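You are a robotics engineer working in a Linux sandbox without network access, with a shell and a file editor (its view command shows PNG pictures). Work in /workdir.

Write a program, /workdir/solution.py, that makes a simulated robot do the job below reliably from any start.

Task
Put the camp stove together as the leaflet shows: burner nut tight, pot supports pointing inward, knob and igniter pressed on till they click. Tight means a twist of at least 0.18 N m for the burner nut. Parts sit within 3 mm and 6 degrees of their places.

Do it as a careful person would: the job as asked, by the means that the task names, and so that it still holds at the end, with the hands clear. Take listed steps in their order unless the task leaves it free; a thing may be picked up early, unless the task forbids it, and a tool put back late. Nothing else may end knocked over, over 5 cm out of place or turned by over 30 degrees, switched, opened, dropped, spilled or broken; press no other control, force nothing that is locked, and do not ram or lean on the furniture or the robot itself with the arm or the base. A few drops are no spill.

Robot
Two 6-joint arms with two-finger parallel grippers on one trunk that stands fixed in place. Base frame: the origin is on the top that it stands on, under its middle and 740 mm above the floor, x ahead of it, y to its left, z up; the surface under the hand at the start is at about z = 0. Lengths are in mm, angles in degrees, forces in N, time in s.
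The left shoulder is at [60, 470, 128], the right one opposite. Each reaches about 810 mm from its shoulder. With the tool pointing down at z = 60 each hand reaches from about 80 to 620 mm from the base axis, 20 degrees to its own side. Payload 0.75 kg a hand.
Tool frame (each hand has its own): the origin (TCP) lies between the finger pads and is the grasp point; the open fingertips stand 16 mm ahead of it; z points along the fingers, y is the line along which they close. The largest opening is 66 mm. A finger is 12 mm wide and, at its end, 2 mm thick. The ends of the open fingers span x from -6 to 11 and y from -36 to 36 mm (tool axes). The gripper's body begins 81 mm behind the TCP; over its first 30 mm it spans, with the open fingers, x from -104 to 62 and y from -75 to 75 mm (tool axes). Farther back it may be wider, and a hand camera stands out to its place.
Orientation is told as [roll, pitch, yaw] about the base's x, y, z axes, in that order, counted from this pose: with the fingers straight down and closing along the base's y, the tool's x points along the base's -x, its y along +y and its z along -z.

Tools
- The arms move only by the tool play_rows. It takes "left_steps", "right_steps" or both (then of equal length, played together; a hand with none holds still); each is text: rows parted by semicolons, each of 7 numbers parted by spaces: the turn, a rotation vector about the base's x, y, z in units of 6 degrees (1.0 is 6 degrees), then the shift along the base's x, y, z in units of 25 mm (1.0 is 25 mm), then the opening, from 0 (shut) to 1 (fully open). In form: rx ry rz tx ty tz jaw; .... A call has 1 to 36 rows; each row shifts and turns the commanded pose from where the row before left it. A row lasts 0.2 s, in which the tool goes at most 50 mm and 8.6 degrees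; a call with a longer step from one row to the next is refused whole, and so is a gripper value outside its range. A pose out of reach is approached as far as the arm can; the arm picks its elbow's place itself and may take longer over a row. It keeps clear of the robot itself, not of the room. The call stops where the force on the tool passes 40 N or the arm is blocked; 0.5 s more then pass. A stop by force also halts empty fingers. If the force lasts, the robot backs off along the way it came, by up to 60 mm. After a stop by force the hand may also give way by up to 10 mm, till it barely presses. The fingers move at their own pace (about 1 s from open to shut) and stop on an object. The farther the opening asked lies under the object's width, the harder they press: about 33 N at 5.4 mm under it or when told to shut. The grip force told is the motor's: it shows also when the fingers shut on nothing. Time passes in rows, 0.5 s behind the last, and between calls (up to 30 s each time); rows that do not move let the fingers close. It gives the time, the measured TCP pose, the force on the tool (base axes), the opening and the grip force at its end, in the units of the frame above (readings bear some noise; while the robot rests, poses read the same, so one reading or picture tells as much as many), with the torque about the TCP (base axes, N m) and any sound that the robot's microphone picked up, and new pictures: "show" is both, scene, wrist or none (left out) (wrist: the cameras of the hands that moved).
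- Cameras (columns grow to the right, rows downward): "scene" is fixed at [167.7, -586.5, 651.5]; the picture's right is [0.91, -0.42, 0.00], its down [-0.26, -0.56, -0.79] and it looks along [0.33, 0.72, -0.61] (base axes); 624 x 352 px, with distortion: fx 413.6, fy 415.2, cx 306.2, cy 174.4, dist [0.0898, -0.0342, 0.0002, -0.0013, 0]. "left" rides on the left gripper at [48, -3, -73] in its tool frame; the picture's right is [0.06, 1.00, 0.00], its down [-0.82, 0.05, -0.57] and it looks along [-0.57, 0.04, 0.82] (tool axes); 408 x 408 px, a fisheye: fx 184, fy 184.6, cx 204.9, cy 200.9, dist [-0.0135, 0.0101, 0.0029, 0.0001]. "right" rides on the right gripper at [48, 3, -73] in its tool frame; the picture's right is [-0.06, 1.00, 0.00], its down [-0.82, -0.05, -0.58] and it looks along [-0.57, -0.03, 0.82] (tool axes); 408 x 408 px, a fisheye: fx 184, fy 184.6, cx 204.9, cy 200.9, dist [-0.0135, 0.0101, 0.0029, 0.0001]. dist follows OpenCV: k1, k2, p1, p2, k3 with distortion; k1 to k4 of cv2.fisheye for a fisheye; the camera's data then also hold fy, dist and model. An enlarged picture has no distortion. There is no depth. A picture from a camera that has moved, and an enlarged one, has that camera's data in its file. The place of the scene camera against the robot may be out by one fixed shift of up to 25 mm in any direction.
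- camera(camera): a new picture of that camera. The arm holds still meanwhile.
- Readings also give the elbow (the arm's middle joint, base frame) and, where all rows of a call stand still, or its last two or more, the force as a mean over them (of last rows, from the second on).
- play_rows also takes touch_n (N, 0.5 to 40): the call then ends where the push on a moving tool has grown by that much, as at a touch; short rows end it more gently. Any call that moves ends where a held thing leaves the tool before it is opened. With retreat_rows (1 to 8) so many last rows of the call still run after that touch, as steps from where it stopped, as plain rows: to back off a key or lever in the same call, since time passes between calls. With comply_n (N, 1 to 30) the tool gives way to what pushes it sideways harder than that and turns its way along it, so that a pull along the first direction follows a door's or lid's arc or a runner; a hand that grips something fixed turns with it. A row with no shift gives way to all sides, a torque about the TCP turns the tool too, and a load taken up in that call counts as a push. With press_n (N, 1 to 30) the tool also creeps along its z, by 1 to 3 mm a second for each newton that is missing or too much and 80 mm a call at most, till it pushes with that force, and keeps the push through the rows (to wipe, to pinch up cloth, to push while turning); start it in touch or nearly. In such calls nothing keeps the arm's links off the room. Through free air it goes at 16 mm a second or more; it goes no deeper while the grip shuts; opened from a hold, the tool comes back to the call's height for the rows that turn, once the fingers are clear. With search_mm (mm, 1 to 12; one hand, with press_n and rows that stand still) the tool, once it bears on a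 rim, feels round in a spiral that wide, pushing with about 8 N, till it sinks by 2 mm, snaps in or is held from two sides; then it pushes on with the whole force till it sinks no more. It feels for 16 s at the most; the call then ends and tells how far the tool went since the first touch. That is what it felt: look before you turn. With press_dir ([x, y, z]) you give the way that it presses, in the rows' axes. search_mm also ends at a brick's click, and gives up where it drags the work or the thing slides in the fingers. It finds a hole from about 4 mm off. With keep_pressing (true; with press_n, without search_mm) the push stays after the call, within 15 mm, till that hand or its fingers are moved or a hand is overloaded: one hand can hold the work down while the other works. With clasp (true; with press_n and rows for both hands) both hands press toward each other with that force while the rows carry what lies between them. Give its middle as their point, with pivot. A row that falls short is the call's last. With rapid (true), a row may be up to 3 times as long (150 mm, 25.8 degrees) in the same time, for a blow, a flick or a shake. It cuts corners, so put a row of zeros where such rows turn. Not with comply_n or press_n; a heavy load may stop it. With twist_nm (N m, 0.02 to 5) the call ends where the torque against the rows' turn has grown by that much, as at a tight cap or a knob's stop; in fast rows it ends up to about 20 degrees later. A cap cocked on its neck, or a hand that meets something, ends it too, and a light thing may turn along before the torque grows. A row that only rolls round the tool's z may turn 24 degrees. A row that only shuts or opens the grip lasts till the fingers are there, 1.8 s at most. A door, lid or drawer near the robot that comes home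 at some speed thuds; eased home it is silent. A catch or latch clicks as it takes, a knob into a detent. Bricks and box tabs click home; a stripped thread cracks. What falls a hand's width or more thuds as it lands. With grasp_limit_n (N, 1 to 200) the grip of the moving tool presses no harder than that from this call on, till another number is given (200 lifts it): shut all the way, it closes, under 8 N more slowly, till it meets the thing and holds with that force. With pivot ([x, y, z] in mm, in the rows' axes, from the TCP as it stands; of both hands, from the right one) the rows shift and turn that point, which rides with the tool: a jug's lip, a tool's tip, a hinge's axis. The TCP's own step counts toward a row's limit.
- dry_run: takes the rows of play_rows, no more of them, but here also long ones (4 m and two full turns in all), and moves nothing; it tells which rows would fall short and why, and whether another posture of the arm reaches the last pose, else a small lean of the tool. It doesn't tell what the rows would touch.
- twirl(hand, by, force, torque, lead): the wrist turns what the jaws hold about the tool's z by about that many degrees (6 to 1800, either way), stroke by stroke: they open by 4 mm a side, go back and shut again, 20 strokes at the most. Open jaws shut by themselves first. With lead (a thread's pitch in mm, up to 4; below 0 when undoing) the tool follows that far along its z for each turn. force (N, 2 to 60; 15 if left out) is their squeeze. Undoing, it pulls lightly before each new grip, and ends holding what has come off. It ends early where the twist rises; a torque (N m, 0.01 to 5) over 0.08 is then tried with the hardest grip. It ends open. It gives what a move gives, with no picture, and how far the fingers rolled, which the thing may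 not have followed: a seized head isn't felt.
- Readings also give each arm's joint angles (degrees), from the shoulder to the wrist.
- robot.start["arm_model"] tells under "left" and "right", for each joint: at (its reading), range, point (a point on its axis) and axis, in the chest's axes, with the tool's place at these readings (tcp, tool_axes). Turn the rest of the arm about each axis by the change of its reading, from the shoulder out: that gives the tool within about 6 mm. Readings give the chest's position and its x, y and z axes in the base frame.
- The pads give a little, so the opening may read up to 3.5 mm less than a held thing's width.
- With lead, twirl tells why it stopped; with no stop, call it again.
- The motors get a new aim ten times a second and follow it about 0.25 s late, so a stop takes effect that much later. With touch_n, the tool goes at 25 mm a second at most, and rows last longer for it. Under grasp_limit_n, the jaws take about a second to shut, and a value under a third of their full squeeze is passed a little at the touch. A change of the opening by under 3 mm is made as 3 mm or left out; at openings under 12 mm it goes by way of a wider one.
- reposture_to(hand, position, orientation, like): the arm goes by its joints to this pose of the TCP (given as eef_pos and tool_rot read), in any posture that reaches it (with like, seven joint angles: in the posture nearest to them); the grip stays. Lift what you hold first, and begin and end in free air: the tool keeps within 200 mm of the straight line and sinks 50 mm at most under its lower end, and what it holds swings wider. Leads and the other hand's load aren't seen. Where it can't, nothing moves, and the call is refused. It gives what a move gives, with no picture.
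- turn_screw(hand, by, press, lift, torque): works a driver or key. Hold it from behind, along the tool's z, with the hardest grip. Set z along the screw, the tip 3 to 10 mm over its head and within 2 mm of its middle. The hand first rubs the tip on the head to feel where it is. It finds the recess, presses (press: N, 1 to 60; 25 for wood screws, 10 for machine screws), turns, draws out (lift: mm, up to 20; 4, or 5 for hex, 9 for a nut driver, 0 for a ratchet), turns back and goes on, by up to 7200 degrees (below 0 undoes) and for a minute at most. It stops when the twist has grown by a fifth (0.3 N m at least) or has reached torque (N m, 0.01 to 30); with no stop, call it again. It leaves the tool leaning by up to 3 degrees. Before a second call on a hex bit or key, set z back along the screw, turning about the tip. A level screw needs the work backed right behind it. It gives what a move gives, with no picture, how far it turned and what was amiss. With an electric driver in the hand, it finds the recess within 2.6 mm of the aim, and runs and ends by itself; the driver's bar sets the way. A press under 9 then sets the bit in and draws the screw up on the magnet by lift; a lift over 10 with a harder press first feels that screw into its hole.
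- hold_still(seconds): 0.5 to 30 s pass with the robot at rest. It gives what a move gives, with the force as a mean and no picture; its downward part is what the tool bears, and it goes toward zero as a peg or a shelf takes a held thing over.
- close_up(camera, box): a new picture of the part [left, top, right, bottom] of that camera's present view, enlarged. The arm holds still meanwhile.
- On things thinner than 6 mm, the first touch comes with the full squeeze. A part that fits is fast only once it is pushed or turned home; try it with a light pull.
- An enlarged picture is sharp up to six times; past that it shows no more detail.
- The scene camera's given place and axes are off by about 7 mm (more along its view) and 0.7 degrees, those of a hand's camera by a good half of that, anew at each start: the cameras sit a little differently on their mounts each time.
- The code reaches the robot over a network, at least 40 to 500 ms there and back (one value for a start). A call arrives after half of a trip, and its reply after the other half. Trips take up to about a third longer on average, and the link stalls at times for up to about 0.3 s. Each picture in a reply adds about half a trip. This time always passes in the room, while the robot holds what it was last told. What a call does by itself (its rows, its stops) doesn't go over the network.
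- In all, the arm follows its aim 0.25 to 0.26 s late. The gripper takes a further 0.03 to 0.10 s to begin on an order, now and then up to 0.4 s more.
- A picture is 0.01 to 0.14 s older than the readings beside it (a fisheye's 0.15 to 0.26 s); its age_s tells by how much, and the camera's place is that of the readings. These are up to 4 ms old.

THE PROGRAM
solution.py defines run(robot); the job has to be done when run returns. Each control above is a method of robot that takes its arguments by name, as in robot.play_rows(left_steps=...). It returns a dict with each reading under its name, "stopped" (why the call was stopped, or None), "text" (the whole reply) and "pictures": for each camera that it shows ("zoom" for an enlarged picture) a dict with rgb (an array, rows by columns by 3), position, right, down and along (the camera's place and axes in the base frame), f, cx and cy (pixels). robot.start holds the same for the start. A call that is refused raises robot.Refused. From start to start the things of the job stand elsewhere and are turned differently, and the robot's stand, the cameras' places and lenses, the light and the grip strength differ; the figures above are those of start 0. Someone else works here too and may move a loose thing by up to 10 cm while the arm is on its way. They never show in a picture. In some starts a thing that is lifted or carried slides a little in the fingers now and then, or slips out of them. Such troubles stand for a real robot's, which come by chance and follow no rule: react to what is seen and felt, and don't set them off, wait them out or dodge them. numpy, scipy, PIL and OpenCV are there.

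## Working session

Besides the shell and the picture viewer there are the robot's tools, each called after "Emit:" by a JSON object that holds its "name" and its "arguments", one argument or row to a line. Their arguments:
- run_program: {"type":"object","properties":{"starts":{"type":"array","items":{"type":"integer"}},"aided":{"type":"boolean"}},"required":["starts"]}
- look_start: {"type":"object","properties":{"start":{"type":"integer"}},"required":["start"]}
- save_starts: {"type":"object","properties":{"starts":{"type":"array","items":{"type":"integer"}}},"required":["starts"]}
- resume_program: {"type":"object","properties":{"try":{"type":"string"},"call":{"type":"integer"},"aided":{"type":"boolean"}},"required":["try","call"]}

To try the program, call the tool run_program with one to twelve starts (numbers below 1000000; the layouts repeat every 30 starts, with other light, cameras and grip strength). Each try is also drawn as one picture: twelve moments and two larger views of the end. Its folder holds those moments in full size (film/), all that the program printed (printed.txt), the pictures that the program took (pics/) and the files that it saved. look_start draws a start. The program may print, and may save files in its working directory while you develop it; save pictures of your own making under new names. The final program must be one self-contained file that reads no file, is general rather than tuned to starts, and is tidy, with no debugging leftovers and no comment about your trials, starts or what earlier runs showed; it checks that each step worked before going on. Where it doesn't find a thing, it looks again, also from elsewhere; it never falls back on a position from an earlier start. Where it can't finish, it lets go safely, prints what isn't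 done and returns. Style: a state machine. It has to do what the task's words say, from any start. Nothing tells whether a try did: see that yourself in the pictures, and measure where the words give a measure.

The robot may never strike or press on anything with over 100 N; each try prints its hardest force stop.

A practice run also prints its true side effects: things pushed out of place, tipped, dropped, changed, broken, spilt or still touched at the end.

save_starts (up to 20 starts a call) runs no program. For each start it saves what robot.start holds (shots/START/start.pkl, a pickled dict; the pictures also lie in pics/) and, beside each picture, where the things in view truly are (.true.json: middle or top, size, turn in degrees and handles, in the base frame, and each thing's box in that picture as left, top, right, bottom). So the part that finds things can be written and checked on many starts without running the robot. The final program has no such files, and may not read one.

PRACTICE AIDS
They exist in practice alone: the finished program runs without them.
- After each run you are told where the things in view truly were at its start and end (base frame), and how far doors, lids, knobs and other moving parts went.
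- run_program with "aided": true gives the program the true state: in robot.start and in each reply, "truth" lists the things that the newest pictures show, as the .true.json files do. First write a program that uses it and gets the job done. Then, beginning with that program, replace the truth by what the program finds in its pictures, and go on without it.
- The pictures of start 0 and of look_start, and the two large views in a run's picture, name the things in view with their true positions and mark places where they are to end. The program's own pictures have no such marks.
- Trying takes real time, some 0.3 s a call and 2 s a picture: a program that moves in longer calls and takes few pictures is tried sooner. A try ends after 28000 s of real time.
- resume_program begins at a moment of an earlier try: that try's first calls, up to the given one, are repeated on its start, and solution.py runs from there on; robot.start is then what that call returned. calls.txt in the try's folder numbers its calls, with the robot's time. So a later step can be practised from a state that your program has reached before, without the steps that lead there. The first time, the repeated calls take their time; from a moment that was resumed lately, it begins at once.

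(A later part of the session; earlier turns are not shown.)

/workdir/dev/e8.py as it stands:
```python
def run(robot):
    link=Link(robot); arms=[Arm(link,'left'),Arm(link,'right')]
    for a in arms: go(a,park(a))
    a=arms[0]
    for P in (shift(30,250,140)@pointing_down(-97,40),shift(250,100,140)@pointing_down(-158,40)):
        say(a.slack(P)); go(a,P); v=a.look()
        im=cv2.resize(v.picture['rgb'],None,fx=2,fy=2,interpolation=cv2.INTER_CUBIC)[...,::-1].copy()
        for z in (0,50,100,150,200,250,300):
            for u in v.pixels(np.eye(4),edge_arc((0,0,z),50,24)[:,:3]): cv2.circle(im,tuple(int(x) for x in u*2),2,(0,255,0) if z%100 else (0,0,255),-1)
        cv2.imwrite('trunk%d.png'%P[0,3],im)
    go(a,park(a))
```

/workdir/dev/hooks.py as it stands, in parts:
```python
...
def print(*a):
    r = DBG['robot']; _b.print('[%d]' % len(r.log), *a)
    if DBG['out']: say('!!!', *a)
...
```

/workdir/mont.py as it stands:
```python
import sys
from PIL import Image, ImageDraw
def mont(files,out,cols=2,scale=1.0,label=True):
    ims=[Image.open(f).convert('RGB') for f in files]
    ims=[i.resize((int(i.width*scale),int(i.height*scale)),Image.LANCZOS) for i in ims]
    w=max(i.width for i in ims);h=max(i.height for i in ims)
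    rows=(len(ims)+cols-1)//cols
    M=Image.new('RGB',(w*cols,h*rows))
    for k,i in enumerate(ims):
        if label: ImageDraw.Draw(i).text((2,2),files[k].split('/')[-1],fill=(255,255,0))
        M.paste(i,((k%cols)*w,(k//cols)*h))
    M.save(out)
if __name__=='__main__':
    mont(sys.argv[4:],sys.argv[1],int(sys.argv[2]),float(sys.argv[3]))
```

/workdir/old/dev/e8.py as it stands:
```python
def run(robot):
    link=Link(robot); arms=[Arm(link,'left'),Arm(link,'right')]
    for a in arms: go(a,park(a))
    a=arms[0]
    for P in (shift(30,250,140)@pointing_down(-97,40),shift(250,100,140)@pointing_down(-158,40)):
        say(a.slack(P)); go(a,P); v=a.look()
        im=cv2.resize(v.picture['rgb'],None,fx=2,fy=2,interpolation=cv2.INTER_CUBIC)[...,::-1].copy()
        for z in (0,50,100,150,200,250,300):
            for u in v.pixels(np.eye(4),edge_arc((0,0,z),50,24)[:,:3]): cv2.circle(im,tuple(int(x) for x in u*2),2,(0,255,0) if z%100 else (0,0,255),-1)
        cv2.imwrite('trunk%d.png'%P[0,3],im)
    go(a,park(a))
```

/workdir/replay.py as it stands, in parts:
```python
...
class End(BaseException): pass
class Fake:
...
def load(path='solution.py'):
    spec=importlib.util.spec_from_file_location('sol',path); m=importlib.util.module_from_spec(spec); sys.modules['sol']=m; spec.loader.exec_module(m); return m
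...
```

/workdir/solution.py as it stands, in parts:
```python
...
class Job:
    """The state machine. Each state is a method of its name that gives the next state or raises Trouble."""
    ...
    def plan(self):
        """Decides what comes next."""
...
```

```bash
cd /workdir && grep -n -i "roll\|stroke\|nut" runs/009_start11/printed.txt | tail -40 | cut -c1-200; echo; tail -50 runs/010_start10/printed.txt | cut -c1-200
```

```text
70:[117 203s] burner nut hover 0.87 [423.01 118.09  -1.61]
71:[119 205s] burner nut pre 0.86 [422.61 118.12  -1.35]
82:[135 230s] stroke 150.0 [-1.33  0.07 97.83] F [ 4.  -3.9  2.7] T [-0.16  0.    0.01] w 23.8 33.4 [330.0, 1.0, 88.0] 151.0 0 [307.0, 1.0, 43.0] -89.0 0
83:[139 235s]  nut 0.82 [-0.13 -0.16 81.31] tcp [-3.45 -3.31 95.66]
85:[146 247s] stroke 149.0 [  2.     3.45 102.07] F [ 10.1 -16.5   0.5] T [0.31 0.02 0.05] w 23.8 33.0 [331.0, 0.0, 87.0] -141.0 0 [308.0, 0.0, 43.0] -90.0 0
86:[150 253s]  nut 0.78 [-0.14 -0.15 80.41] tcp [ -0.15   0.16 103.24]
88:[154 263s] stroke 149.0 [-0.07 -0.76 97.86] F [ 4.3 -9.6  7.4] T [0.12 0.16 0.02] w 24.6 33.0 [331.0, 0.0, 86.0] -76.0 0 [308.0, 0.0, 43.0] -90.0 0
89:[158 268s]  nut 0.83 [-0.32 -0.14 79.15] tcp [-0.73 -0.55 90.58]
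91:[163 277s] stroke 149.0 [-0.52  1.59 97.49] F [  6.6 -10.   -2.8] T [0.09 0.13 0.04] w 24.4 33.6 [332.0, 1.0, 85.0] -21.0 0 [317.0, 18.0, 43.0] -138.0 0
92:[167 282s]  nut 0.81 [ 0.4   2.75 78.91] tcp [  1.78   2.9  101.29]
94:[174 293s] stroke 149.0 [ 0.73  3.35 98.79] F [ 4.6 -5.9  8.4] T [0.28 0.02 0.01] w 23.8 32.8 [332.0, 1.0, 84.0] 42.0 0 [317.0, 18.0, 43.0] -138.0 0
95:[178 299s]  nut 0.26 [-1.64  3.69 75.94] tcp [ 2.54  4.98 93.98]
97:[182 309s] stroke 149.0 [ 2.86  7.94 94.1 ] F [ 4.  -5.1  0.1] T [-0.08 -0.12  0.03] w 23.8 33.3 [333.0, 1.0, 83.0] 111.0 0 [317.0, 18.0, 43.0] -138.0 0
98:[186 315s]  nut 0.22 [-4.6  -2.57 78.16] tcp [-0.96  7.08 92.79]
100:[190 325s] stroke 149.0 [ 1.64  8.52 96.24] F [ 10.1 -15.8   0. ] T [0.14 0.08 0.04] w 23.8 33.5 [332.0, -1.0, 82.0] -177.0 0 [317.0, 16.0, 43.0] -139.0 0
101:[194 330s]  nut 0.20 [-1.99 -0.74 83.71] tcp [-2.38  7.78 96.56]
104:[198 339s] stroke 148.0 [-1.27  9.32 98.83] F [  6.4 -10.4   5.9] T [ 0.22  0.15 -0.09] w 23.8 33.4 [332.0, -1.0, 81.0] -103.0 0 [317.0, 16.0, 43.0] -139.0 0
105:[202 344s]  nut 0.17 [-2.73  0.68 83.93] tcp [ 0.94  3.47 94.3 ]
146:[283 415s] burner nut [334.0, -2.0, 81.0] -93.0 0 camp stove base [319.0, 15.0, 43.0] -140.0 0

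[327 450s]   aim (-0.4, 0) trims 4 lands [ 0.22 -0.14  0.12  0.3  -0.01  0.  ] h 4.0 0.72 0.75 0.89 [-0.09 -0.01 -0.13] [ 5.61 -0.07 71.15]
[334 457s]   aim (-0.4, 0) trims 4 lands [ 0.28 -0.17  0.   -0.74 -0.1  -0.  ] h 4.5 0.73 0.78 0.90 [-0.13  0.14 -0.12] [ 5.59 -0.12 71.22]
[341 464s]   aim (-0.4, 0) trims 4 lands [ 0.18 -0.16  0.13 -0.42 -0.03  0.  ] h 5.1 0.72 0.76 0.86 [-0.16  0.01 -0.13] [ 5.61 -0.07 71.2 ]
[342 468s] SINK (-0.4, 0) [-0.71 -0.31  0.1   0.18 -0.49 -2.44] F [-0.7 -1.1  1.9] T [-0.05  0.06 -0.04] w 4.2 33.0
[354 481s]   aim (0.8, 0) trims 4 lands [ 0.03 -0.39 -0.13  0.16  0.65 -0.  ] h 2.3 0.70 0.77 0.93 [-0.07 -0.03 -0.1 ] [ 5.66 -0.13 71.16]
[361 489s]   aim (0.8, 0) trims 4 lands [-0.22 -0.47 -0.2   0.29 -0.57 -0.  ] h 2.5 0.69 0.79 0.94 [-0.17  0.03 -0.1 ] [ 5.68  0.02 71.15]
[368 496s]   aim (0.8, 0) trims 4 lands [-0.4  -0.81 -0.68  1.96 -2.5  -0.  ] h 2.3 0.69 0.87 0.90 [-0.12 -0.11 -0.1 ] [ 6.15 -0.11 70.94]
[369 499s] SINK (0.8, 0) [-0.69 -0.73 -0.5   1.24 -0.95 -2.19] F [-2.8 -3.5  0.4] T [ 0.13 -0.12  0.04] w 4.2 33.3
[377 508s]   aim (-0.8, 0) trims 4 lands [ 0.15  0.45  0.14 -1.38  0.04 -0.  ] h 3.6 0.71 0.72 0.91 [-0.03  0.   -0.11] [ 5.73 -0.26 71.26]
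[384 515s]   aim (-0.8, 0) trims 4 lands [0.16 0.42 0.28 0.03 0.4  0.  ] h 5.2 0.72 0.77 0.87 [-0.11 -0.11 -0.12] [ 5.79 -0.13 71.09]
[391 523s]   aim (-0.8, 0) trims 4 lands [ 0.04  0.52  0.33 -0.79  0.2  -0.  ] h 5.2 0.71 0.74 0.88 [-0.08 -0.07 -0.11] [ 5.75 -0.12 71.28]
[392 526s] SINK (-0.8, 0) [-0.84  0.27  0.31  0.29 -0.01 -2.08] F [-1.3 -1.4  2.1] T [-0.13  0.12 -0.02] w 4.2 32.7
[400 534s]   aim (1.4, 0) trims 4 lands [ 0.18  0.17  0.04  1.39 -0.05  0.  ] h 4.1 0.68 0.76 0.92 [-0.1  -0.07 -0.12] [ 5.87 -0.17 71.24]
[401 537s] SINK (1.4, 0) [-0.01  0.05  0.13  1.3   1.1   0.74] F [-5.4 -6.7  4.3] T [ 0.04  0.   -0.02] w 4.2 32.9
[409 546s]   aim (-1.4, 0) trims 4 lands [ 0.13  0.04  0.07 -1.19  1.02  0.  ] h 4.4 0.74 0.78 0.82 [-0.13  0.05 -0.12] [ 5.81 -0.03 71.31]
[416 553s]   aim (-1.4, 0) trims 4 lands [ 0.11 -0.1   0.37 -1.5   0.93 -0.  ] h 5.5 0.73 0.74 0.83 [-0.11  0.02 -0.1 ] [ 5.78 -0.05 71.24]
[423 560s]   aim (-1.4, 0) trims 4 lands [ 0.06 -0.16  0.71 -2.05  0.69 -0.  ] h 7.5 0.70 0.71 0.84 [ 0.03  0.   -0.13] [ 5.78  0.   71.43]
[424 563s] SINK (-1.4, 0) [-0.93 -0.32  0.7  -2.03  0.57  1.52] F [-3.1 -5.   5.2] T [-0.05  0.08  0.02] w 4.2 33.1
[432 572s]   aim (0, 0) trims 4 lands [ 0.6  -0.18 -0.12  0.55  2.14  0.  ] h 5.1 0.72 0.79 0.80 [-0.11  0.01 -0.1 ] [ 5.83 -0.03 71.23]
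[439 579s]   aim (0, 0) trims 4 lands [ 0.13  0.17 -0.21 -0.09 -0.36  0.  ] h 5.8 0.74 0.79 0.88 [-0.02 -0.04 -0.13] [ 5.86 -0.1  71.13]
[446 586s]   aim (0, 0) trims 4 lands [ 0.19  0.02 -0.14 -0.24 -0.31 -0.  ] h 6.7 0.70 0.82 0.89 [-0.03 -0.03 -0.13] [ 5.84 -0.11 71.23]
[447 590s] SINK (0, 0) [-0.79 -0.44 -0.06  0.45 -0.14 -1.92] F [ 0.1 -0.8  1. ] T [-0.08  0.15 -0.04] w 4.2 33.0
[457 600s]   aim (0, 0) trims 4 lands [ 0.48  0.13  0.33 -0.14  1.05  0.  ] h 3.2 0.71 0.73 0.91 [-0.18 -0.03 -0.12] [ 5.77 -0.07 71.17]
[464 608s]   aim (0, 0) trims 4 lands [ 0.33  0.05  0.09  0.31 -0.53 -0.  ] h 3.6 0.69 0.79 0.92 [-0.08 -0.09 -0.11] [ 5.78 -0.13 71.11]
[471 615s]   aim (0, 0) trims 4 lands [ 0.43  0.19 -0.27  0.5  -0.45 -0.  ] h 4.2 0.72 0.74 0.93 [-0.11 -0.07 -0.1 ] [ 5.79 -0.17 71.11]
[472 618s] SINK (0, 0) [-0.06  0.05 -0.19  0.5   0.41 -1.79] F [-0.5 -0.5  1.1] T [-0.17  0.13 -0.02] w 4.2 33.2
[474 638s]    <play_rows> None the right tool went since the first touch: [0.2, 0.2, -0.4]
[474 638s] search [  1.14   0.59   0.19  -0.53   3.79 -14.79] F [-5.7 -5.8 15.3] T [-0.47  0.36 -0.14] w 4.5 32.7
[478 643s] [([145.0, -296.0, 43.0], 108.0, 0), ([265.0, -90.0, 61.0], -140.0, 0), ([207.0, -276.0, 43.0], 108.0, 0), ([335.0, -93.0, 61.0], -48.0, 2)] ('camp stove base', [278.0, -55.0, 43.0], -93.0, 
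[482 655s] gas knob hover 0.86 [143.86  97.43  -1.  ]
[484 658s] gas knob pre 0.82 [143.87  97.54  -1.06]
[485 661s]  at [-0.01  0.23 -0.27]
[485 661s]  settled True [-0.01  0.23 -0.27]
[486 662s]  shut F [-0.1  0.1  7. ] T [ 0.25 -0.07  0.01] w 28.2 33.1
[487 666s]  lifted F [-1.1 -1.4 -3.9] T [-0.2   0.02  0.  ] w 28.2 32.7
[488 666s]  in hand 0.82 [ 3.27 -0.43 18.42] exp [ 2.41 -0.14 18.83] axis [ 0. -0. -1.]
[490 670s]  stove 0.93 146 [305.56 -57.7   -0.09] [-0.1  -0.15] 0.16557682245718333
[492 674s]  near 0.77 110 [-2.56 -1.13 32.19] lean 0.5 stove [305.37 -57.26   0.27] lean 0.2
[494 676s]  near 0.79 110 [ 0.09 -0.59 39.47] lean 0.2 stove [305.96 -57.11   0.02] lean 0.2
[495 679s]  entered [ 1.93 -0.08 33.36] F [-3.6 10.3  5.6] T [-0.06  0.09  0.01] w 28.2 33.1
[497 682s] press 3 [  0.54   0.35 104.87  -1.03  -0.13  25.95] F [-2.8 11.1 -0.7] T [-0.15  0.   -0.03] w 28.2 33.2 ('red gas knob', [196.0, -79.0, 37.0], 49.0, 2)
[499 684s] press 8 [  0.39   0.04 104.89  -0.52  -0.04  21.34] F [ 0.8 -5.5 11.2] T [0.13 0.04 0.  ] w 28.2 33.1 ('red gas knob', [196.0, -79.0, 32.0], 49.0, 2)
[501 687s] press 13 [  0.14  -0.48 104.81  -0.38   0.04  21.02] F [ 1.7 -5.1 19.3] T [0.21 0.17 0.01] w 28.2 33.0 ('red gas knob', [196.0, -79.0, 32.0], 49.0, 2)
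[502 690s]    <play_rows> None heard: snap
[503 690s] press 18 [  0.24  -0.27 105.11  -0.72  -0.12  20.13] F [ 0.1 -0.9 22.8] T [0.18 0.13 0.05] w 27.9 33.2 ('red gas knob', [196.0, -79.0, 31.0], 48.0, 0)
[505 693s] press 23 [  0.14  -0.48 105.11  -0.77   0.11  19.52] F [-2.8  8.9 25.2] T [-0.03 -0.07  0.01] w 27.9 32.6 ('red gas knob', [196.0, -79.0, 31.0], 45.0, 0)
[507 696s] press 28 [  0.24  -0.53 105.22  -0.87  -0.07  18.31] F [ 1.1 -5.7 36.5] T [0.15 0.24 0.03] w 27.9 33.5 ('red gas knob', [196.0, -79.0, 31.0], 45.0, 0)
[512 702s]  seated 0.87 [ 0.19  0.14 21.04] lean 0.5 stove [305.64 -57.51  -0.17]
[512 702s] ('red gas knob', [196.0, -79.0, 31.0], 45.0, 0)
cpu 17 s
```

```bash
cd /workdir && grep -n -i "stroke\|nut\|pull" runs/010_start10/printed.txt | tail -32 | cut -c1-220; ls old dev; sed -n '/def tighten/,/^def [a-s]/p' runs/010_start10/solution.py | head -60
```

```text
dev:
e1.py
e2.py
e3.py
e4.py
e5.py
e6.py
e7.py
e8.py
hooks.py

old:
dev
src
```

```bash
cd /workdir && grep -l -i "pull\|tight" runs/*/printed.txt; head -60 runs/010_start10/printed.txt | cut -c1-200; grep -n "def \|twist" dev/e8.py dev/e7.py | head -40
```

```text
runs/008_start11/printed.txt
runs/009_start11/printed.txt
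[2 4s] fingers True [ 0.12 -0.03 -0.16 -4.44 -1.99  3.94] [-4.41 -1.97  3.95]
[4 7s] fingers True [-0.05  0.03  0.2   2.23 -3.37 -3.09] [ 2.18 -3.26 -3.12]
[6 11s] left share 0.90 220 res 0.1 [-0.   -0.04 -0.27 -1.29 -0.62  0.02  0.02 -0.01  0.   -0.    0.    0.  ] [299.29 -61.95 -94.55]
[8 16s] left share 0.83 185 res 1.2 [ 0.   -0.22  0.03 -0.96 -0.72 -1.05  0.39 -0.02 -0.02  0.02 -0.    0.  ] [301.73 -59.78 -93.37]
[10 21s] left share 0.95 207 res 0.8 [-0.   -0.17 -0.05 -0.86 -0.45 -1.03  0.48 -0.25 -0.01  0.06 -0.57 -0.02] [300.96 -59.22 -93.44]
[12 30s] left share 0.92 199 res 0.6 [ 0.   -0.12 -0.11 -0.89 -0.43 -0.93  0.49 -0.27 -0.01  0.23 -0.62 -0.02] [300.52 -59.52 -93.55]
[15 41s] right share 0.92 238 res 0.1 [-1.24  0.32 -0.5   2.01 -0.6   2.05 -0.03  0.    0.03 -0.02  0.01  0.  ] [308.8  -55.72 -92.55]
[17 45s] right share 0.77 182 res 0.9 [-0.97 -0.31  0.44  2.17 -0.8   3.01  0.04 -0.03  0.05  0.03 -0.06 -0.01] [304.53 -57.45 -93.23]
[19 51s] right share 0.95 226 res 0.5 [-1.02 -0.32  0.5   2.24 -1.05  2.93  0.11  0.13  0.05  0.21 -0.16 -0.01] [304.95 -57.2  -93.22]
[21 59s] right share 0.93 239 res 0.4 [-0.99 -0.28  0.45  2.22 -1.    2.99  0.14  0.1   0.05  0.3  -0.1  -0.02] [304.82 -57.24 -93.25]
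[26 72s] support 0.84 [-0.03 -0.12 -0.23 -1.32 -1.   -1.51]
[31 81s] in hand 0.77 [ 0.35 -0.34 -0.18  1.22 -0.09  1.26] [ 5.05 -0.4  72.64] F [ 0.7  0.1 -4.4] T [ 0.11 -0.18  0.  ] w 4.2 33.0
[35 87s] first 0.7826684684347553 0.8252753588895333 0.8789999985209405 [-0.05  0.05 -0.11]
[44 98s]   aim (0, 0) trims 4 lands [-0.15 -0.19 -0.05  0.88  0.42 -0.  ] h 1.7 0.81 0.79 0.93 [-0.06  0.03 -0.12] [ 4.87 -0.25 73.01]
[51 105s]   aim (0, 0) trims 4 lands [-0.18 -0.23  0.05  0.58  0.75 -0.  ] h 1.5 0.79 0.84 0.92 [-0.14 -0.06 -0.09] [ 4.96 -0.17 72.96]
[58 113s]   aim (0, 0) trims 4 lands [-0.28  0.01 -0.31 -1.04 -0.19 -0.  ] h 1.5 0.78 0.80 0.88 [-0.2   0.08 -0.07] [ 4.93 -0.14 73.03]
[59 116s] SINK (0, 0) [-0.29  0.11 -0.42 -2.23 -0.55  1.04] F [-2.2 -3.4  9.3] T [-0.12  0.09  0.01] w 4.2 32.7
[69 127s]   aim (0, 0.3) trims 4 lands [-0.29  0.34  0.11  0.52 -0.18  0.  ] h 3.1 0.79 0.76 0.82 [-0.19  0.05 -0.13] [ 4.98 -0.02 72.96]
[76 134s]   aim (0, 0.3) trims 4 lands [-0.12  0.42  0.1  -0.12  1.17 -0.  ] h 3.7 0.76 0.81 0.84 [-0.23 -0.06 -0.13] [ 4.92 -0.17 73.06]
[83 142s]   aim (0, 0.3) trims 4 lands [-0.17  0.44 -0.02  0.08 -0.99  0.  ] h 3.9 0.78 0.85 0.84 [-0.09  0.06 -0.07] [ 4.97 -0.17 72.97]
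[84 145s] SINK (0, 0.3) [-0.14 -0.06 -0.01  0.83 -1.46  1.36] F [-2.8 -4.8  9.8] T [ 0.08 -0.02 -0.01] w 4.2 32.7
[95 157s]   aim (0, -0.3) trims 4 lands [-0.21 -0.02 -0.12 -0.19 -1.36 -0.  ] h 2.2 0.80 0.81 0.83 [-0.14  0.03 -0.08] [ 5.02 -0.19 72.95]
[102 164s]   aim (0, -0.3) trims 4 lands [-0.38  0.09 -0.2  -0.25  0.08 -0.  ] h 3.0 0.79 0.79 0.87 [-0.24  0.02 -0.06] [ 4.97 -0.02 72.98]
[109 172s]   aim (0, -0.3) trims 4 lands [-0.27  0.13 -0.16 -0.43 -0.46 -0.  ] h 3.6 0.78 0.82 0.87 [-0.2   0.02 -0.09] [ 4.96 -0.09 73.07]
[110 175s] SINK (0, -0.3) [-0.24 -0.27 -0.16 -0.6  -0.95  0.01] F [-1.8 -1.8  7. ] T [-0.09  0.09 -0.03] w 4.2 32.9
[118 183s]   aim (0, 0.6) trims 4 lands [-0.29  0.32  0.11 -0.18  1.54 -0.  ] h 4.1 0.79 0.85 0.83 [-0.22  0.09 -0.12] [ 5.03 -0.29 73.02]
[125 190s]   aim (0, 0.6) trims 4 lands [-0.55  0.41  0.06 -0.05  0.12 -0.  ] h 5.1 0.77 0.81 0.84 [-0.19  0.08 -0.07] [ 5.04 -0.05 73.01]
[132 198s]   aim (0, 0.6) trims 4 lands [-0.59  0.45 -0.01 -0.02  0.22 -0.  ] h 5.2 0.78 0.80 0.88 [-0.11  0.08 -0.07] [ 5.02 -0.1  73.03]
[133 201s] SINK (0, 0.6) [-0.33 -0.44 -0.22  0.25 -0.16 -2.86] F [-0.4 -1.6  1.5] T [-0.09  0.07 -0.01] w 4.2 33.1
[141 210s]   aim (0, -0.6) trims 3 lands [ 0.19  0.26 -0.34  0.58 -0.34  0.  ] h 4.1 0.79 0.85 0.84 [-0.22  0.02 -0.13] [ 5.   -0.21 73.02]
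[148 217s]   aim (0, -0.6) trims 4 lands [ 0.    0.33 -0.48  0.41 -0.69  0.  ] h 4.5 0.77 0.80 0.82 [-0.2   0.06 -0.1 ] [ 5.   -0.22 72.96]
[155 224s]   aim (0, -0.6) trims 4 lands [-0.17  0.81 -0.22 -1.39 -1.37  0.  ] h 5.7 0.78 0.85 0.85 [-0.17  0.02 -0.12] [ 5.03 -0.18 72.93]
[156 228s] SINK (0, -0.6) [ 0.41 -0.45 -0.22  0.2  -0.07 -2.79] F [-1.5 -3.1  0.1] T [ 0.   -0.03  0.02] w 4.2 32.8
[164 236s]   aim (0, 1) trims 3 lands [-0.41  0.62  0.03 -1.46  0.42  0.  ] h 2.0 0.79 0.84 0.84 [-0.1   0.13 -0.12] [ 4.68 -0.1  73.04]
[171 243s]   aim (0, 1) trims 4 lands [-0.15  0.58  0.07 -1.16  0.61 -0.  ] h 3.3 0.79 0.85 0.84 [-0.15  0.11 -0.11] [ 4.66 -0.13 73.08]
[178 251s]   aim (0, 1) trims 4 lands [-0.22  0.26 -0.14  0.18  0.78 -0.  ] h 4.2 0.78 0.84 0.83 [-0.16  0.17 -0.14] [ 4.63 -0.2  73.2 ]
[179 254s] SINK (0, 1) [-0.18 -0.34 -0.15 -0.18 -0.24 -1.3 ] F [0.3 1.  2.9] T [-0.17  0.15  0.  ] w 4.2 32.7
[187 262s]   aim (0, -1) trims 4 lands [-0.4   0.57 -0.22 -0.38 -1.37 -0.  ] h 5.5 0.78 0.83 0.85 [-0.22  0.01 -0.11] [ 4.65 -0.13 73.06]
[194 270s]   aim (0, -1) trims 4 lands [-0.32  0.37 -0.24  0.52  0.1  -0.  ] h 5.9 0.78 0.79 0.88 [-0.17  0.08 -0.06] [ 4.67 -0.08 72.94]
[201 277s]   aim (0, -1) trims 4 lands [-0.39  0.51 -0.29  0.23 -0.63  0.  ] h 6.5 0.77 0.82 0.87 [-0.16  0.02 -0.07] [ 4.67 -0.14 72.94]
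[202 280s] SINK (0, -1) [-0.01 -0.67 -0.4   0.51 -0.17 -3.51] F [-0.7 -2.5  1.7] T [-0.03  0.02 -0.02] w 4.2 33.0
[210 288s]   aim (0, 1.6) trims 4 lands [-0.16 -0.07  0.07 -0.33  2.51 -0.  ] h 2.5 0.80 0.89 0.80 [-0.28  0.02 -0.07] [ 4.71 -0.27 73.01]
[217 296s]   aim (0, 1.6) trims 4 lands [-0.16 -0.26  0.16  1.19  2.42 -0.  ] h 3.2 0.79 0.88 0.82 [-0.29  0.14 -0.08] [ 4.7  -0.21 73.02]
[224 303s]   aim (0, 1.6) trims 4 lands [-0.13 -0.15  0.22  0.44  2.62 -0.  ] h 4.3 0.81 0.90 0.85 [-0.19  0.04 -0.04] [ 4.69 -0.19 73.08]
[225 306s] SINK (0, 1.6) [-0.02 -0.24  0.2  -1.51  2.    0.96] F [-1.5 -1.9  7. ] T [-0.06  0.06  0.03] w 4.2 33.0
[235 317s]   aim (0, 0) trims 4 lands [ 0.01  0.21 -0.23  0.14 -0.3   0.  ] h 1.9 0.79 0.80 0.84 [-0.12 -0.02 -0.08] [ 4.78 -0.   72.92]
[242 325s]   aim (0, 0) trims 4 lands [-0.1   0.28 -0.35  0.06 -0.26  0.  ] h 2.5 0.78 0.79 0.84 [-0.17 -0.03 -0.09] [ 4.77  0.01 72.9 ]
[249 332s]   aim (0, 0) trims 4 lands [ 0.1   0.22 -0.45  0.44  0.25 -0.  ] h 2.7 0.79 0.81 0.85 [-0.12  0.13 -0.14] [ 4.75 -0.18 72.96]
[250 335s] SINK (0, 0) [ 0.22 -0.07 -0.45  0.29  0.21  0.34] F [-0.6  0.7  4.6] T [-0.17  0.08 -0.06] w 4.2 33.0
[252 355s]    <play_rows> None the right tool went since the first touch: [0.0, 0.2, -0.2]
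[252 355s] search [ -0.02   1.38  -1.51  -2.16  -0.47 -15.18] F [ 3.   4.8 11.4] T [-0.13  0.12  0.02] w 4.2 33.0
[256 360s] [([146.0, -297.0, 43.0], 109.0, 0), ([265.0, -90.0, 61.0], -140.0, 0), ([207.0, -276.0, 43.0], 109.0, 0), ([229.0, -340.0, 43.0], -71.0, 0)] ('camp stove base', [278.0, -55.0, 43.0], -93.0,
[259 366s] support 0.83 [-0.11 -0.13 -0.25 -1.17 -1.93 -1.45]
[265 377s] in hand 0.70 [ 0.29 -0.9  -0.44  0.98 -0.01  0.22] [ 5.34 -0.38 72.42] F [ 0.5  0.4 -5. ] T [ 0.17 -0.17  0.  ] w 4.2 33.0
[269 382s] first 0.7100833626176851 0.7888757225141786 0.8539513419008392 [-0.07 -0.03 -0.1 ]
[277 391s]   aim (0, 0) trims 4 lands [-0.03  0.44  0.18  0.32  0.28  0.  ] h 4.0 0.70 0.73 0.90 [-0.03 -0.07 -0.13] [ 5.53 -0.26 71.64]
[284 399s]   aim (0, 0) trims 4 lands [-0.21  0.68  0.38 -0.27 -0.07 -0.  ] h 5.4 0.72 0.75 0.87 [ 0.   -0.07 -0.13] [ 5.61 -0.14 71.29]
[291 406s]   aim (0, 0) trims 4 lands [-0.19  0.55  0.27  0.34 -0.25 -0.  ] h 5.9 0.71 0.76 0.89 [-0.1  -0.13 -0.11] [ 5.62 -0.16 71.23]
[292 409s] SINK (0, 0) [-1.48  0.37  0.24  0.44 -0.72 -4.56] F [-2.9 -4.9  0.5] T [ 0.06  0.02 -0.03] w 4.2 33.1
[302 421s]   aim (0.4, 0) trims 4 lands [ 0.49 -0.1  -0.23  1.13 -0.3   0.  ] h 4.4 0.69 0.79 0.92 [-0.24 -0.02 -0.11] [ 5.58 -0.15 71.25]
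dev/e8.py:1:def run(robot):
dev/e7.py:1:def run(robot):
dev/e7.py:3:    def note():
```

```bash
cd /workdir && grep -i "pull\|tight" runs/008_start11/printed.txt runs/009_start11/printed.txt | cut -d: -f2- | cut -c1-200 | tail -45; python3 - <<'E'
import pickle
d=pickle.load(open('runs/013_start6/log.pkl','rb'))
print(d['log'][352][2]['text']); print(d['log'][352][2]['truth'][:2])
E
```

```text
[216 344s] tight 0 -144.7 -145.2 F [-0.1 -0.1 -2.8] T [-0.05 -0.03  0.06] w 24.0 32.8 -33.0 -91.0
[218 345s] tight 0 -139.7 -140.4 F [ 1.7 -2.1 -1.1] T [-0.06  0.01  0.09] w 23.8 33.0 -36.0 -91.0
[220 347s] tight 0 -134.7 -135.4 F [-6.8 12.  -8. ] T [-0.14 -0.17  0.1 ] w 23.8 33.0 -40.0 -91.0
[222 348s] tight 0 -129.7 -130.2 F [ 0.2 -1.1 -3.6] T [0.08 0.   0.06] w 23.6 33.1 -44.0 -91.0
[224 350s] tight 0 -124.7 -125.4 F [-0.4  0.1 -2.9] T [-0.06 -0.02  0.14] w 23.6 33.2 -48.0 -91.0
[226 351s] tight 0 -119.7 -120.5 F [-0.6 -0.1 -2.6] T [-0.09 -0.05  0.1 ] w 23.8 33.0 -53.0 -91.0
[228 353s] tight 0 -114.7 -115.7 F [-5.2  8.6 -6.1] T [-0.18 -0.12  0.15] w 23.8 32.6 -57.0 -91.0
[230 354s] tight 0 -109.7 -110.9 F [-6.   8.1 -6.7] T [-0.17 -0.16  0.15] w 23.8 32.9 -58.0 -91.0
[232 356s] tight 0 -104.7 -105.6 F [-4.4  5.1 -2.3] T [-0.03 -0.18  0.15] w 23.8 32.9 -62.0 -94.0
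[235 359s] tight 15 -99.7 -100.6 F [ 0.  -1.8 11.4] T [0.36 0.2  0.15] w 23.6 32.7 -63.0 -94.0
[237 360s] tight 15 -94.7 -93.8 F [-6.7  7.4  4.8] T [ 0.23  0.07 -0.05] w 21.0 32.7 -62.0 -94.0
[239 362s] tight 15 -89.7 -89.8 F [-6.2  6.4  5.9] T [0.13 0.   0.07] w 20.4 32.4 -62.0 -94.0
[241 363s] tight 15 -84.7 -85.2 F [-12.   16.7  -0.8] T [-0.19 -0.04  0.15] w 19.8 33.1 -62.0 -94.0
[243 365s] tight 15 -79.7 -81.4 F [-10.6  15.7   1.4] T [-0.02 -0.07  0.37] w 19.8 32.8 -66.0 -94.0
[245 366s] tight 15 -74.7 -76.6 F [-11.   15.7  -0.2] T [-0.05 -0.05  0.4 ] w 19.8 33.4 -70.0 -95.0
[247 368s] tight 15 -69.7 -71.9 F [-11.9  16.7  -0.2] T [-0.06 -0.07  0.37] w 19.8 33.0 -74.0 -96.0
[249 369s] tight 15 -64.7 -64.9 F [-10.3  13.7   2.7] T [-0.11 -0.03  0.14] w 18.4 32.7 -77.0 -97.0
[251 371s] tight 15 -59.7 -60.0 F [-11.9  17.3   0.3] T [-0.4  -0.01  0.12] w 15.6 32.9 -78.0 -98.0
[208 352s] tight -143.0 lag 0.01 [ -1.88   5.95 100.59] F [ 1.7 -3.3 12.4] T [-0.21 -0.11  0.01] w 23.8 33.7 -103.0 -139.0
[210 354s] tight -137.0 lag 0.61 [-2.35  5.83 99.15] F [ 2.5 -4.5 13.9] T [-0.1  -0.17  0.12] w 23.8 32.4 -103.0 -139.0
[212 355s] tight -131.0 lag 0.81 [-2.55  5.8  98.58] F [ 3.  -6.2 14.4] T [ 0.03 -0.15  0.2 ] w 23.8 32.8 -106.0 -139.0
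[214 357s] tight -125.0 lag 1.22 [-2.65  5.78 98.17] F [ 0.1 -0.5 11.6] T [-0.22 -0.28  0.25] w 23.8 33.0 -110.0 -139.0
[216 359s] tight -119.0 lag 1.61 [-2.76  5.76 97.82] F [-0.8  0.6 10.3] T [-0.35 -0.31  0.34] w 24.0 33.3 -114.0 -139.0
[218 361s] tight -113.0 lag 1.51 [-2.66  5.91 96.93] F [-1.1  1.4 11.1] T [-0.26 -0.34  0.31] w 24.4 33.0 -116.0 -139.0
[220 362s] tight -107.0 lag 1.43 [-2.12  4.82 95.97] F [-1.7  0.7  8.7] T [-0.26 -0.34  0.3 ] w 24.6 33.0 -116.0 -139.0
[222 364s] tight -101.0 lag -0.01 [-1.07  2.75 95.52] F [-1.1  1.2  8.7] T [-0.32 -0.15  0.07] w 23.6 32.9 -117.0 -139.0
[224 366s] tight -95.0 lag 0.66 [-0.65  1.62 95.34] F [  5.5 -10.2  15.1] T [ 0.09 -0.09  0.16] w 23.2 33.4 -117.0 -139.0
[226 368s] tight -89.0 lag 1.03 [-0.12  0.39 95.29] F [-3.3  3.1  8.8] T [-0.4  -0.33  0.24] w 23.4 32.9 -117.0 -139.0
[228 369s] tight -83.0 lag -0.10 [-0.29 -1.38 94.71] F [-1.8 -0.7  9.9] T [-0.07 -0.22  0.06] w 22.4 32.7 -117.0 -139.0
[230 371s] tight -77.0 lag -0.81 [-0.76 -3.53 94.55] F [-4.1  1.  12. ] T [-0.22 -0.22 -0.04] w 20.4 33.0 -115.0 -139.0
[232 373s] tight -71.0 lag 0.58 [-0.94 -4.85 94.64] F [-8.2  8.7  8.9] T [-0.4  -0.24  0.14] w 19.6 32.8 -115.0 -139.0
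[234 374s] tight -65.0 lag 1.03 [-1.74 -5.66 94.69] F [-3.9  0.6 14.9] T [-0.22 -0.11  0.18] w 19.2 33.6 -116.0 -139.0
[236 376s] tight -58.9 lag 0.00 [  1.27 -10.75  94.89] F [-4.   7.4 -0.7] T [-0.11 -0.11  0.01] w 0.0 25.6 -93.0 -140.0
[238 378s] tight -52.9 lag 0.76 [  1.38 -11.15  94.92] F [-0.2  1.6  0.9] T [-0.17 -0.12  0.03] w 0.0 25.8 -93.0 -140.0
[240 380s] tight -46.9 lag 0.57 [  1.86 -11.19  95.63] F [-0.5 -1.7  0.9] T [ 0.   -0.05  0.  ] w 0.0 26.1 -93.0 -140.0
[242 381s] tight -40.9 lag 0.30 [  1.85 -11.48  95.73] F [-2.5  3.6 -0.7] T [-0.12 -0.02  0.03] w 0.0 25.9 -93.0 -140.0
[244 383s] tight -34.9 lag 0.45 [  1.35 -11.89  95.74] F [-5.1  6.7 -1.8] T [-0.17 -0.03  0.01] w 0.0 26.1 -93.0 -140.0
[246 385s] tight -28.9 lag 0.48 [  1.54 -11.84  96.24] F [-5.4  8.3 -1.7] T [-0.15 -0.01  0.04] w 0.0 25.5 -93.0 -140.0
[248 386s] tight -22.9 lag 0.33 [  0.88 -10.6   97.81] F [-2.6  6.5  0.4] T [-0.07  0.01  0.02] w 0.0 25.7 -93.0 -140.0
[250 388s] tight -16.9 lag 0.36 [  1.58 -10.67  98.38] F [-7.2 10.  -2.6] T [-0.24 -0.1   0.05] w 0.0 25.2 -93.0 -140.0
[252 390s] tight -10.9 lag 0.07 [  1.37 -10.59  98.06] F [-5.9  9.6 -1.2] T [-0.13 -0.14  0.06] w 0.0 25.7 -93.0 -140.0
[254 392s] tight -4.9 lag 0.10 [  1.7  -10.58  96.84] F [ 2.4 -3.4  1.9] T [ 0.15  0.15 -0.03] w 0.0 25.7 -93.0 -140.0
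[256 393s] tight 1.1 lag 0.19 [  1.36 -10.29  97.9 ] F [-0.1  0.9  0.8] T [ 0.05 -0.01  0.03] w 0.0 26.2 -93.0 -140.0
[258 395s] tight 7.1 lag 0.33 [  1.22 -10.49  95.51] F [ 3.4 -7.   1.9] T [ 0.14  0.2  -0.04] w 0.0 25.6 -93.0 -140.0
time_s: 570.5
left_eef_pos: [270.6, 423.2, 248.1]
left_tool_rot: [-3.7, -0.6, -6.6]
left_force: [-0.3, 0.2, 1.2]
left_mean force: [-0.11, -0.2, 0.26]
left_wrist_torque: [0.0, -0.01, -0.07]
left_width: 42.9
left_grasp_force: 0.1
left_joint angles: [9.2, -27.6, 0.0, 112.6, 3.6, 94.3, 2.8]
left_elbow: [-25.0, 483.9, 421.8]
right_eef_pos: [335.9, -27.0, 90.2]
right_tool_rot: [-3.4, 1.6, -28.6]
right_force: [-1.3, -2.3, 23.5]
right_mean force: [-1.74, -2.21, 23.45]
right_wrist_torque: [0.64, -0.12, 0.29]
right_width: 23.9
right_grasp_force: 32.9
right_joint angles: [57.5, 39.2, 0.0, 57.2, 1.4, 87.1, 86.0]
right_elbow: [186.0, -270.9, 323.0]
right joints allow a turn about the tool's z of: [80.0, -260.0]
chest position: [-0.1, -0.1, 127.9]
chest axes: [[1.0, 0.0, 0.0003], [0.0, 1.0, 0.0], [-0.0003, 0.0, 1.0]]
[{'name': 'camp stove base', 'centre': [312.0, -26.0, 43.0], 'size': [160.0, 206.0, 85.0], 'yaw': -85.0, 'tilt': 0, 'foot_top_z': [0.0, 85.0]}, {'name': 'brass air collar', 'centre': [334.0, -25.0, 31.0], 'size': [24.0, 23.0, 18.0], 'yaw': -165.0, 'tilt': 0, 'foot_top_z': [22.0, 40.0]}]
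```

```bash
cd /workdir && awk -F'[][ ]' '($2>=353 && $2<=368) || ($2>=372 && $2<=388) || ($2>=397 && $2<=419)|| ($2>=492 && $2<=522)' runs/013_start2/say.txt | grep -v truth | cut -c1-150
```

```text
[353 708s]    jaw 0 F [ 0.1 -0.3  6.9] tw 0.021 w 4.2
[353 708s] LIFT
[356 713s]     see pot support 0.85 84 at [ 233.8 -279.8  119.2] off [ 0.2 -0.2 -0.   0.3  0.  -0.2]
[356 713s] INSERT
[358 717s]     see stove base 0.87 166 at [165.6  19.8   0.4] off [ 0.1 -0.   0.   0.   0.2  0.4]
[360 721s]     see stove base 0.74 80 at [165.7  20.2  -0.1] off [-0.1  0.1  0.   0.3  0.4 -0.1]
[361 721s]     see pot support 0.87 85 at [142.8 -36.6  51.7] off [ 0.1  0.1 -0.4  0.1  0.   0.2]
[365 728s]    settle False [-0.4 -0.5  0.5]
[366 728s]     see stove base 0.78 79 at [165.5  19.9   0. ] off [ 0.1  0.   0.  -0.3 -0.3  0. ]
[367 728s]     see pot support 0.87 86 at [141.6 -35.4  44.2] off [-0.1  0.   0.1 -0.  -0.2  0.1]
[368 732s]    touch [-0.6  1.   0.3 -2.8 -2.1 15.6] F [ 0.9  1.1 14.6] tw -0.014 w 4.2
[372 755s] PLAN LIFT pot support seat right t0 [140. -30. 181.] q[76.  2. 88. 10.] c0.0 -> right t0 [217.  -2.  98.] q[ 72.   1.  81. -88.] c0.1
[372 755s] LIFT
[374 757s]     see pot support 0.74 75 at [136.9 -34.  122.4] off [ 0.5 -1.1 -0.3  2.9  0.4  1.1]
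[374 757s] INSERT
[376 762s]     see stove base 0.89 176 at [165.8  19.4  -0.1] off [ 0.   0.  -0.1  0.  -0.6 -0.1]
[378 765s]     see stove base 0.85 95 at [166.   19.9  -0.3] off [ 0.1  0.1 -0.1  0.4  0.4 -0.3]
[379 765s]     see pot support 0.83 84 at [221.6  -6.   50.2] off [-0.3 -2.2  0.4  0.3 -0.2  0.9]
[380 768s]    settle True [-0.3  0.2 -0.9]
[381 768s]     see stove base 0.83 84 at [165.8  20.   -0.1] off [-0.   0.1  0.  -0.1  0.1 -0.1]
[382 768s]     see pot support 0.78 79 at [220.3  -3.7  41.5] off [-0.1 -0.2  0.1  0.  -0.2 -0. ]
[383 772s]    touch [-0.1  0.   0.  -0.  -0.4  8.5] F [-0.5  1.   2.3] tw -0.017 w 4.2
[384 774s]    touch [-0.1  0.   0.  -0.1 -0.8  1. ] F [ 0.2 -0.2  3.5] tw 0.033 w 4.2
[385 776s]    press 3 [ 0.   0.   0.   0.3 -0.2 -1. ] F [1.  3.3 7.3] tw -0.000 w 4.2
[388 782s] CHECK
[397 798s]    jaw 0 F [2.  1.  4.2] tw -0.009 w 4.2
[397 798s] LIFT
[400 804s]     see pot support 0.82 81 at [ 298.7 -277.   120.7] off [ 0.3 -0.2 -0.4  0.5  0.1 -0. ]
[400 804s] INSERT
[402 810s]     see stove base 0.82 128 at [165.4  19.4   0.1] off [ 0.1  0.1 -0.1 -0.7 -0.2  0.1]
[404 814s]     see stove base 0.75 44 at [165.7  19.9   0.4] off [ 0.  -0.  -0.   0.4  0.4  0.4]
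[405 814s]     see pot support 0.85 83 at [110.1  39.3  46.1] off [-0.2 -0.1 -0.1  0.  -0.3  0. ]
[407 819s]    settle True [-0.4  0.3  0.8]
[408 819s]     see stove base 0.72 39 at [165.1  20.4  -0.1] off [-0.8 -1.   0.1 -0.4  0.7 -0.1]
[409 819s]     see pot support 0.86 84 at [110.1  43.7  44.8] off [-0.3  0.1  0.4  0.1 -0.2  0.1]
[413 826s]    settle False [ 0.2 -0.6 -1.9]
[414 826s]     see stove base 0.75 41 at [165.7  20.    0.8] off [-3.1 -3.   0.   0.5 -0.6  0.8]
[415 826s]     see pot support 0.88 87 at [108.9  43.   40.2] off [ 0.1  0.1 -0.1 -0.1  0.1 -0. ]
[418 832s]    settle True [-0.4  0.1  1.3]
[419 834s]    touch [-1.5  3.9  0.1  3.8 -4.2 16.3] F [-1.   2.5 19.7] tw 0.053 w 4.5
[492 990s]    jaw 0 F [0.3 0.6 3.9] tw 0.010 w 4.2
[492 990s] LIFT
[495 996s]     see pot support 0.79 77 at [ 294.9 -186.9  120.7] off [-0.2 -0.4  0.1  1.6 -0.5 -0.1]
[495 996s] INSERT
[497 1000s]     see stove base 0.81 106 at [164.2  20.3   0.7] off [ 1.5  1.1 -0.2 -1.5  0.9  0.7]
[499 1004s]     see stove base 0.77 48 at [165.9  20.    0.3] off [ 0.  -0.   0.1  1.4 -0.9  0.3]
[500 1004s]     see pot support 0.83 81 at [110.6  39.8  44.7] off [ 0.   0.  -0.3 -0.   0.1  0.1]
[504 1011s]    settle False [-0.8  2.2  1.3]
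[505 1011s]     see stove base 0.70 40 at [165.   20.1  -0.2] off [-0.9 -1.3 -0.1 -0.8  0.4 -0.2]
[506 1011s]     see pot support 0.89 88 at [108.9  45.6  45.3] off [ 0.2 -0.3 -0.1  0.7  0.2  0.4]
[510 1018s]    settle True [ 0.2  0.2 -0.5]
[511 1018s]     see stove base 0.75 40 at [165.7  19.9   0.8] off [-3.  -3.   0.1  0.7 -0.4  0.8]
[512 1018s]     see pot support 0.87 85 at [109.1  43.5  40.8] off [ 0.1  0.1 -0.1 -0.3  0.1 -0.3]
[516 1025s]    settle False [ 1.7 -0.8  0.7]
[517 1028s]    touch [-0.3  4.3 -0.   1.6 -1.8  9.1] F [ 2.5  4.2 12.9] tw -0.031 w 4.2
[519 1047s]    <play_rows> None the right tool went since the first touch: [0.6, 0.8, -3.6]
[519 1047s]    felt [-1.5  4.7  0.4  1.  -4.4  5.6] F [ 3.3  0.  11. ] tw -0.053 w 4.5
[520 1049s]    touch [-0.7  3.7 -0.2  3.2 -1.5 -0.1] F [ 4.3 -3.1 17.1] tw -0.006 w 4.2
[521 1051s]    press 3 [-0.6  3.7 -0.1  2.9 -1.3 -0.8] F [ 5.6 -2.2 18.2] tw 0.010 w 4.2
[522 1054s]    press 8 [-0.5  3.5 -0.3  2.5 -1.  -1.5] F [ 4.  -1.7 23.7] tw 0.020 w 4.2
[522 1054s] !!! insert: the pot support did not go in
[522 1054s] RECOVER
```

```bash
cd /workdir && time FROM=400 python3 replay.py runs/013_start2 own > t/rep.txt 2>&1 & sleep 240; cd /workdir; ls t/dbg | head -40; tail -3 t/rep.txt | cut -c1-200
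```

```text
0400_001.jpg
0402_002.jpg
0404_003.jpg
0405_004.jpg
0408_005.jpg
0409_006.jpg
0414_007.jpg
0415_008.jpg
0425_009.jpg
0427_010.jpg
0429_011.jpg
0430_012.jpg
0435_013.jpg
0436_014.jpg
0440_015.jpg
0441_016.jpg
0449_017.jpg
0451_018.jpg
0453_019.jpg
0454_020.jpg
0459_021.jpg
0460_022.jpg
0468_023.jpg
0470_024.jpg
0472_025.jpg
0473_026.jpg
0475_027.jpg
0476_028.jpg
0484_029.jpg
0485_030.jpg
0488_031.jpg
0490_032.jpg
0495_033.jpg
0497_034.jpg
0499_035.jpg
0500_036.jpg
0505_037.jpg
0506_038.jpg
0511_039.jpg
0512_040.jpg
[668 1350s] FINISH
[671] Not done: pot support, pot support, igniter, gas knob.
cpu 88 s, 671 calls
real	1m28.875s
user	1m28.162s
sys	0m0.827s
```

```bash
cd /workdir && python3 mont.py t/m.png 3 0.42 t/dbg/0402* t/dbg/0404* t/dbg/0405* t/dbg/0414* t/dbg/0415* t/dbg/0454* && python3 -c "
from PIL import Image; print(Image.open('/workdir/t/m.png').size)"
```

```text
(1026, 684)
```

View /workdir/t/m.png

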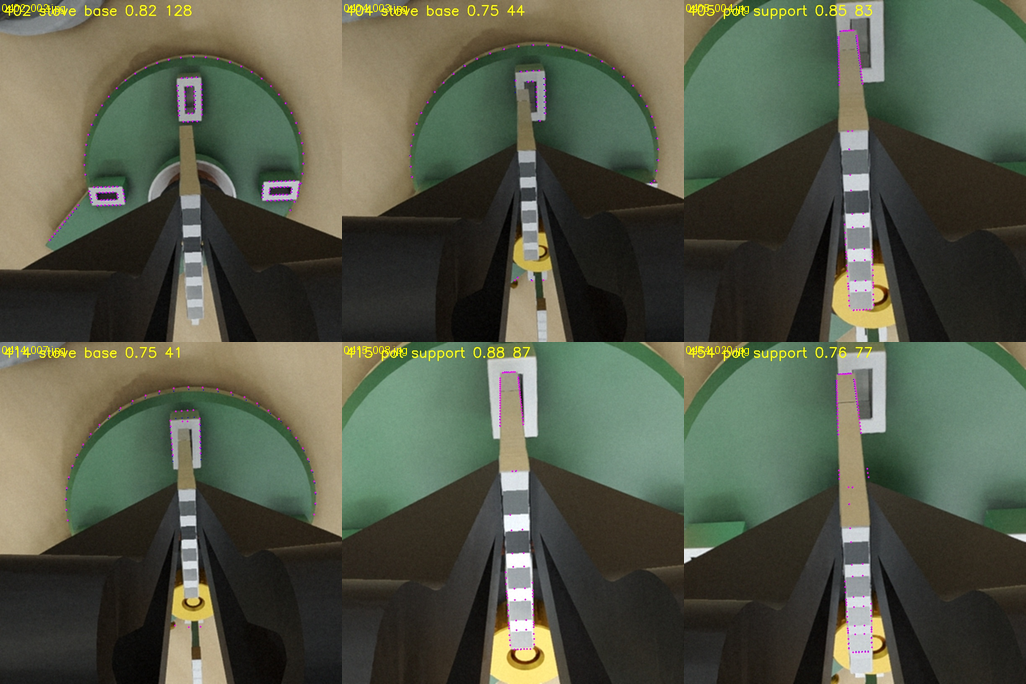

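```bash
cd /workdir && cat build.py ed.py && cat > dev/snapshot.py <<'E'


# ---- snapshots of what the job knows, for resumed runs
def _pieces(j): s = j.scene; return [s.stove, s.block, s.leaflet] + s.parts
def take_snapshot(j):
    things = _pieces(j) + j.arms
    return dict(arms=[{k: np.array(getattr(a, k)) for k in ('told_mount', 'fingers_mount', 'mount', 'offsets', 'aim', 'jaw', 'wood')} for a in j.arms],
                job={k: getattr(j, k) for k in ('prepared', 'calibrated', 'inspected')}, arm=j.arms.index(j.arm),
                pieces=[dict(carrier=None if p.carrier is None else things.index(p.carrier), place=p.place, lost=p.lost, firm=p.firm, home=p.home,
                             seat=None if p.seat is None else list(p.seats).index(p.seat)) for p in _pieces(j)])
def put_snapshot(j, s):
    things = _pieces(j) + j.arms
    for a, d in zip(j.arms, s['arms']):
        for k, v in d.items(): setattr(a, k, float(v) if k == 'jaw' else v)
    for k, v in s['job'].items(): setattr(j, k, v)
    j.arm = j.arms[s['arm']]
    for p, d in zip(_pieces(j), s['pieces']):
        p.carrier = None if d['carrier'] is None else things[d['carrier']]
        p.place, p.lost, p.firm, p.home = d['place'], d['lost'], d['firm'], d['home']
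        p.seat = None if d['seat'] is None else p.seats[d['seat']]
E
cat > snap.py <<'E'
import sys,os,pickle,io,contextlib
# snap.py RUNDIR : replays a run with its own program and saves the job's knowledge at each PLAN in snaps.pkl
os.environ['REPLAY']='1'
import replay
run=sys.argv[1]; m=replay.load(run+'/solution.py'); exec(open('dev/snapshot.py').read(),m.__dict__)
fake=replay.Fake(run); snaps={}; plan=m.Job.plan
def p(self):
    if fake.i in snaps and self.attempts>3: raise replay.End('stuck')
    snaps.setdefault(fake.i,m.take_snapshot(self)); return plan(self)
m.Job.plan=p
with contextlib.redirect_stdout(io.StringIO()):
    try: m.run(fake)
    except replay.End as e: pass
pickle.dump(snaps,open(run+'/snaps.pkl','wb')); print(run,list(snaps))
E
(python3 snap.py runs/013_start2 &  python3 snap.py runs/013_start6; wait)
```

```text
import sys,glob
# build.py final | build.py dev [extra files]
parts=[open(f).read() for f in sorted(glob.glob('src/*.py'))]
if sys.argv[1]=='dev': parts+=[open(f).read() for f in sys.argv[2:]]+[open('dev/hooks.py').read()]
open('solution.py','w').write(''.join(parts).rstrip()+'\n')
compile(open('solution.py').read(),'solution.py','exec')
def sub(path, old, new, count=1):
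    s=open(path).read(); assert old in s, (path, old); open(path,'w').write(s.replace(old,new,count))
def between(path, a, b, new):
    s=open(path).read(); i=s.index(a); j=s.index(b,i) if b else len(s); open(path,'w').write(s[:i]+new+s[j:])
G,SH,V,A,SC,P,J=['/workdir/src/'+n+'.py' for n in '10_geometry 20_shapes 30_vision 40_arm 50_scene 60_planner 70_job'.split()]
runs/013_start2 [4, 7, 32, 68, 93, 96, 126, 129, 153, 156, 179, 182, 206, 344, 347, 372, 388, 391, 423, 447, 466, 482, 485, 524, 530, 557, 585, 612, 641, 668]
runs/013_start6 [4, 9, 34, 78, 85, 89, 112, 115, 150, 153, 191, 194, 222, 225, 251, 357, 360, 393, 418, 421, 449, 452, 479, 482, 514, 519, 521, 523, 525, 527, 529, 531, 533, 535, 537, 539, 541, 543, 545, 547, 549, 551]
```

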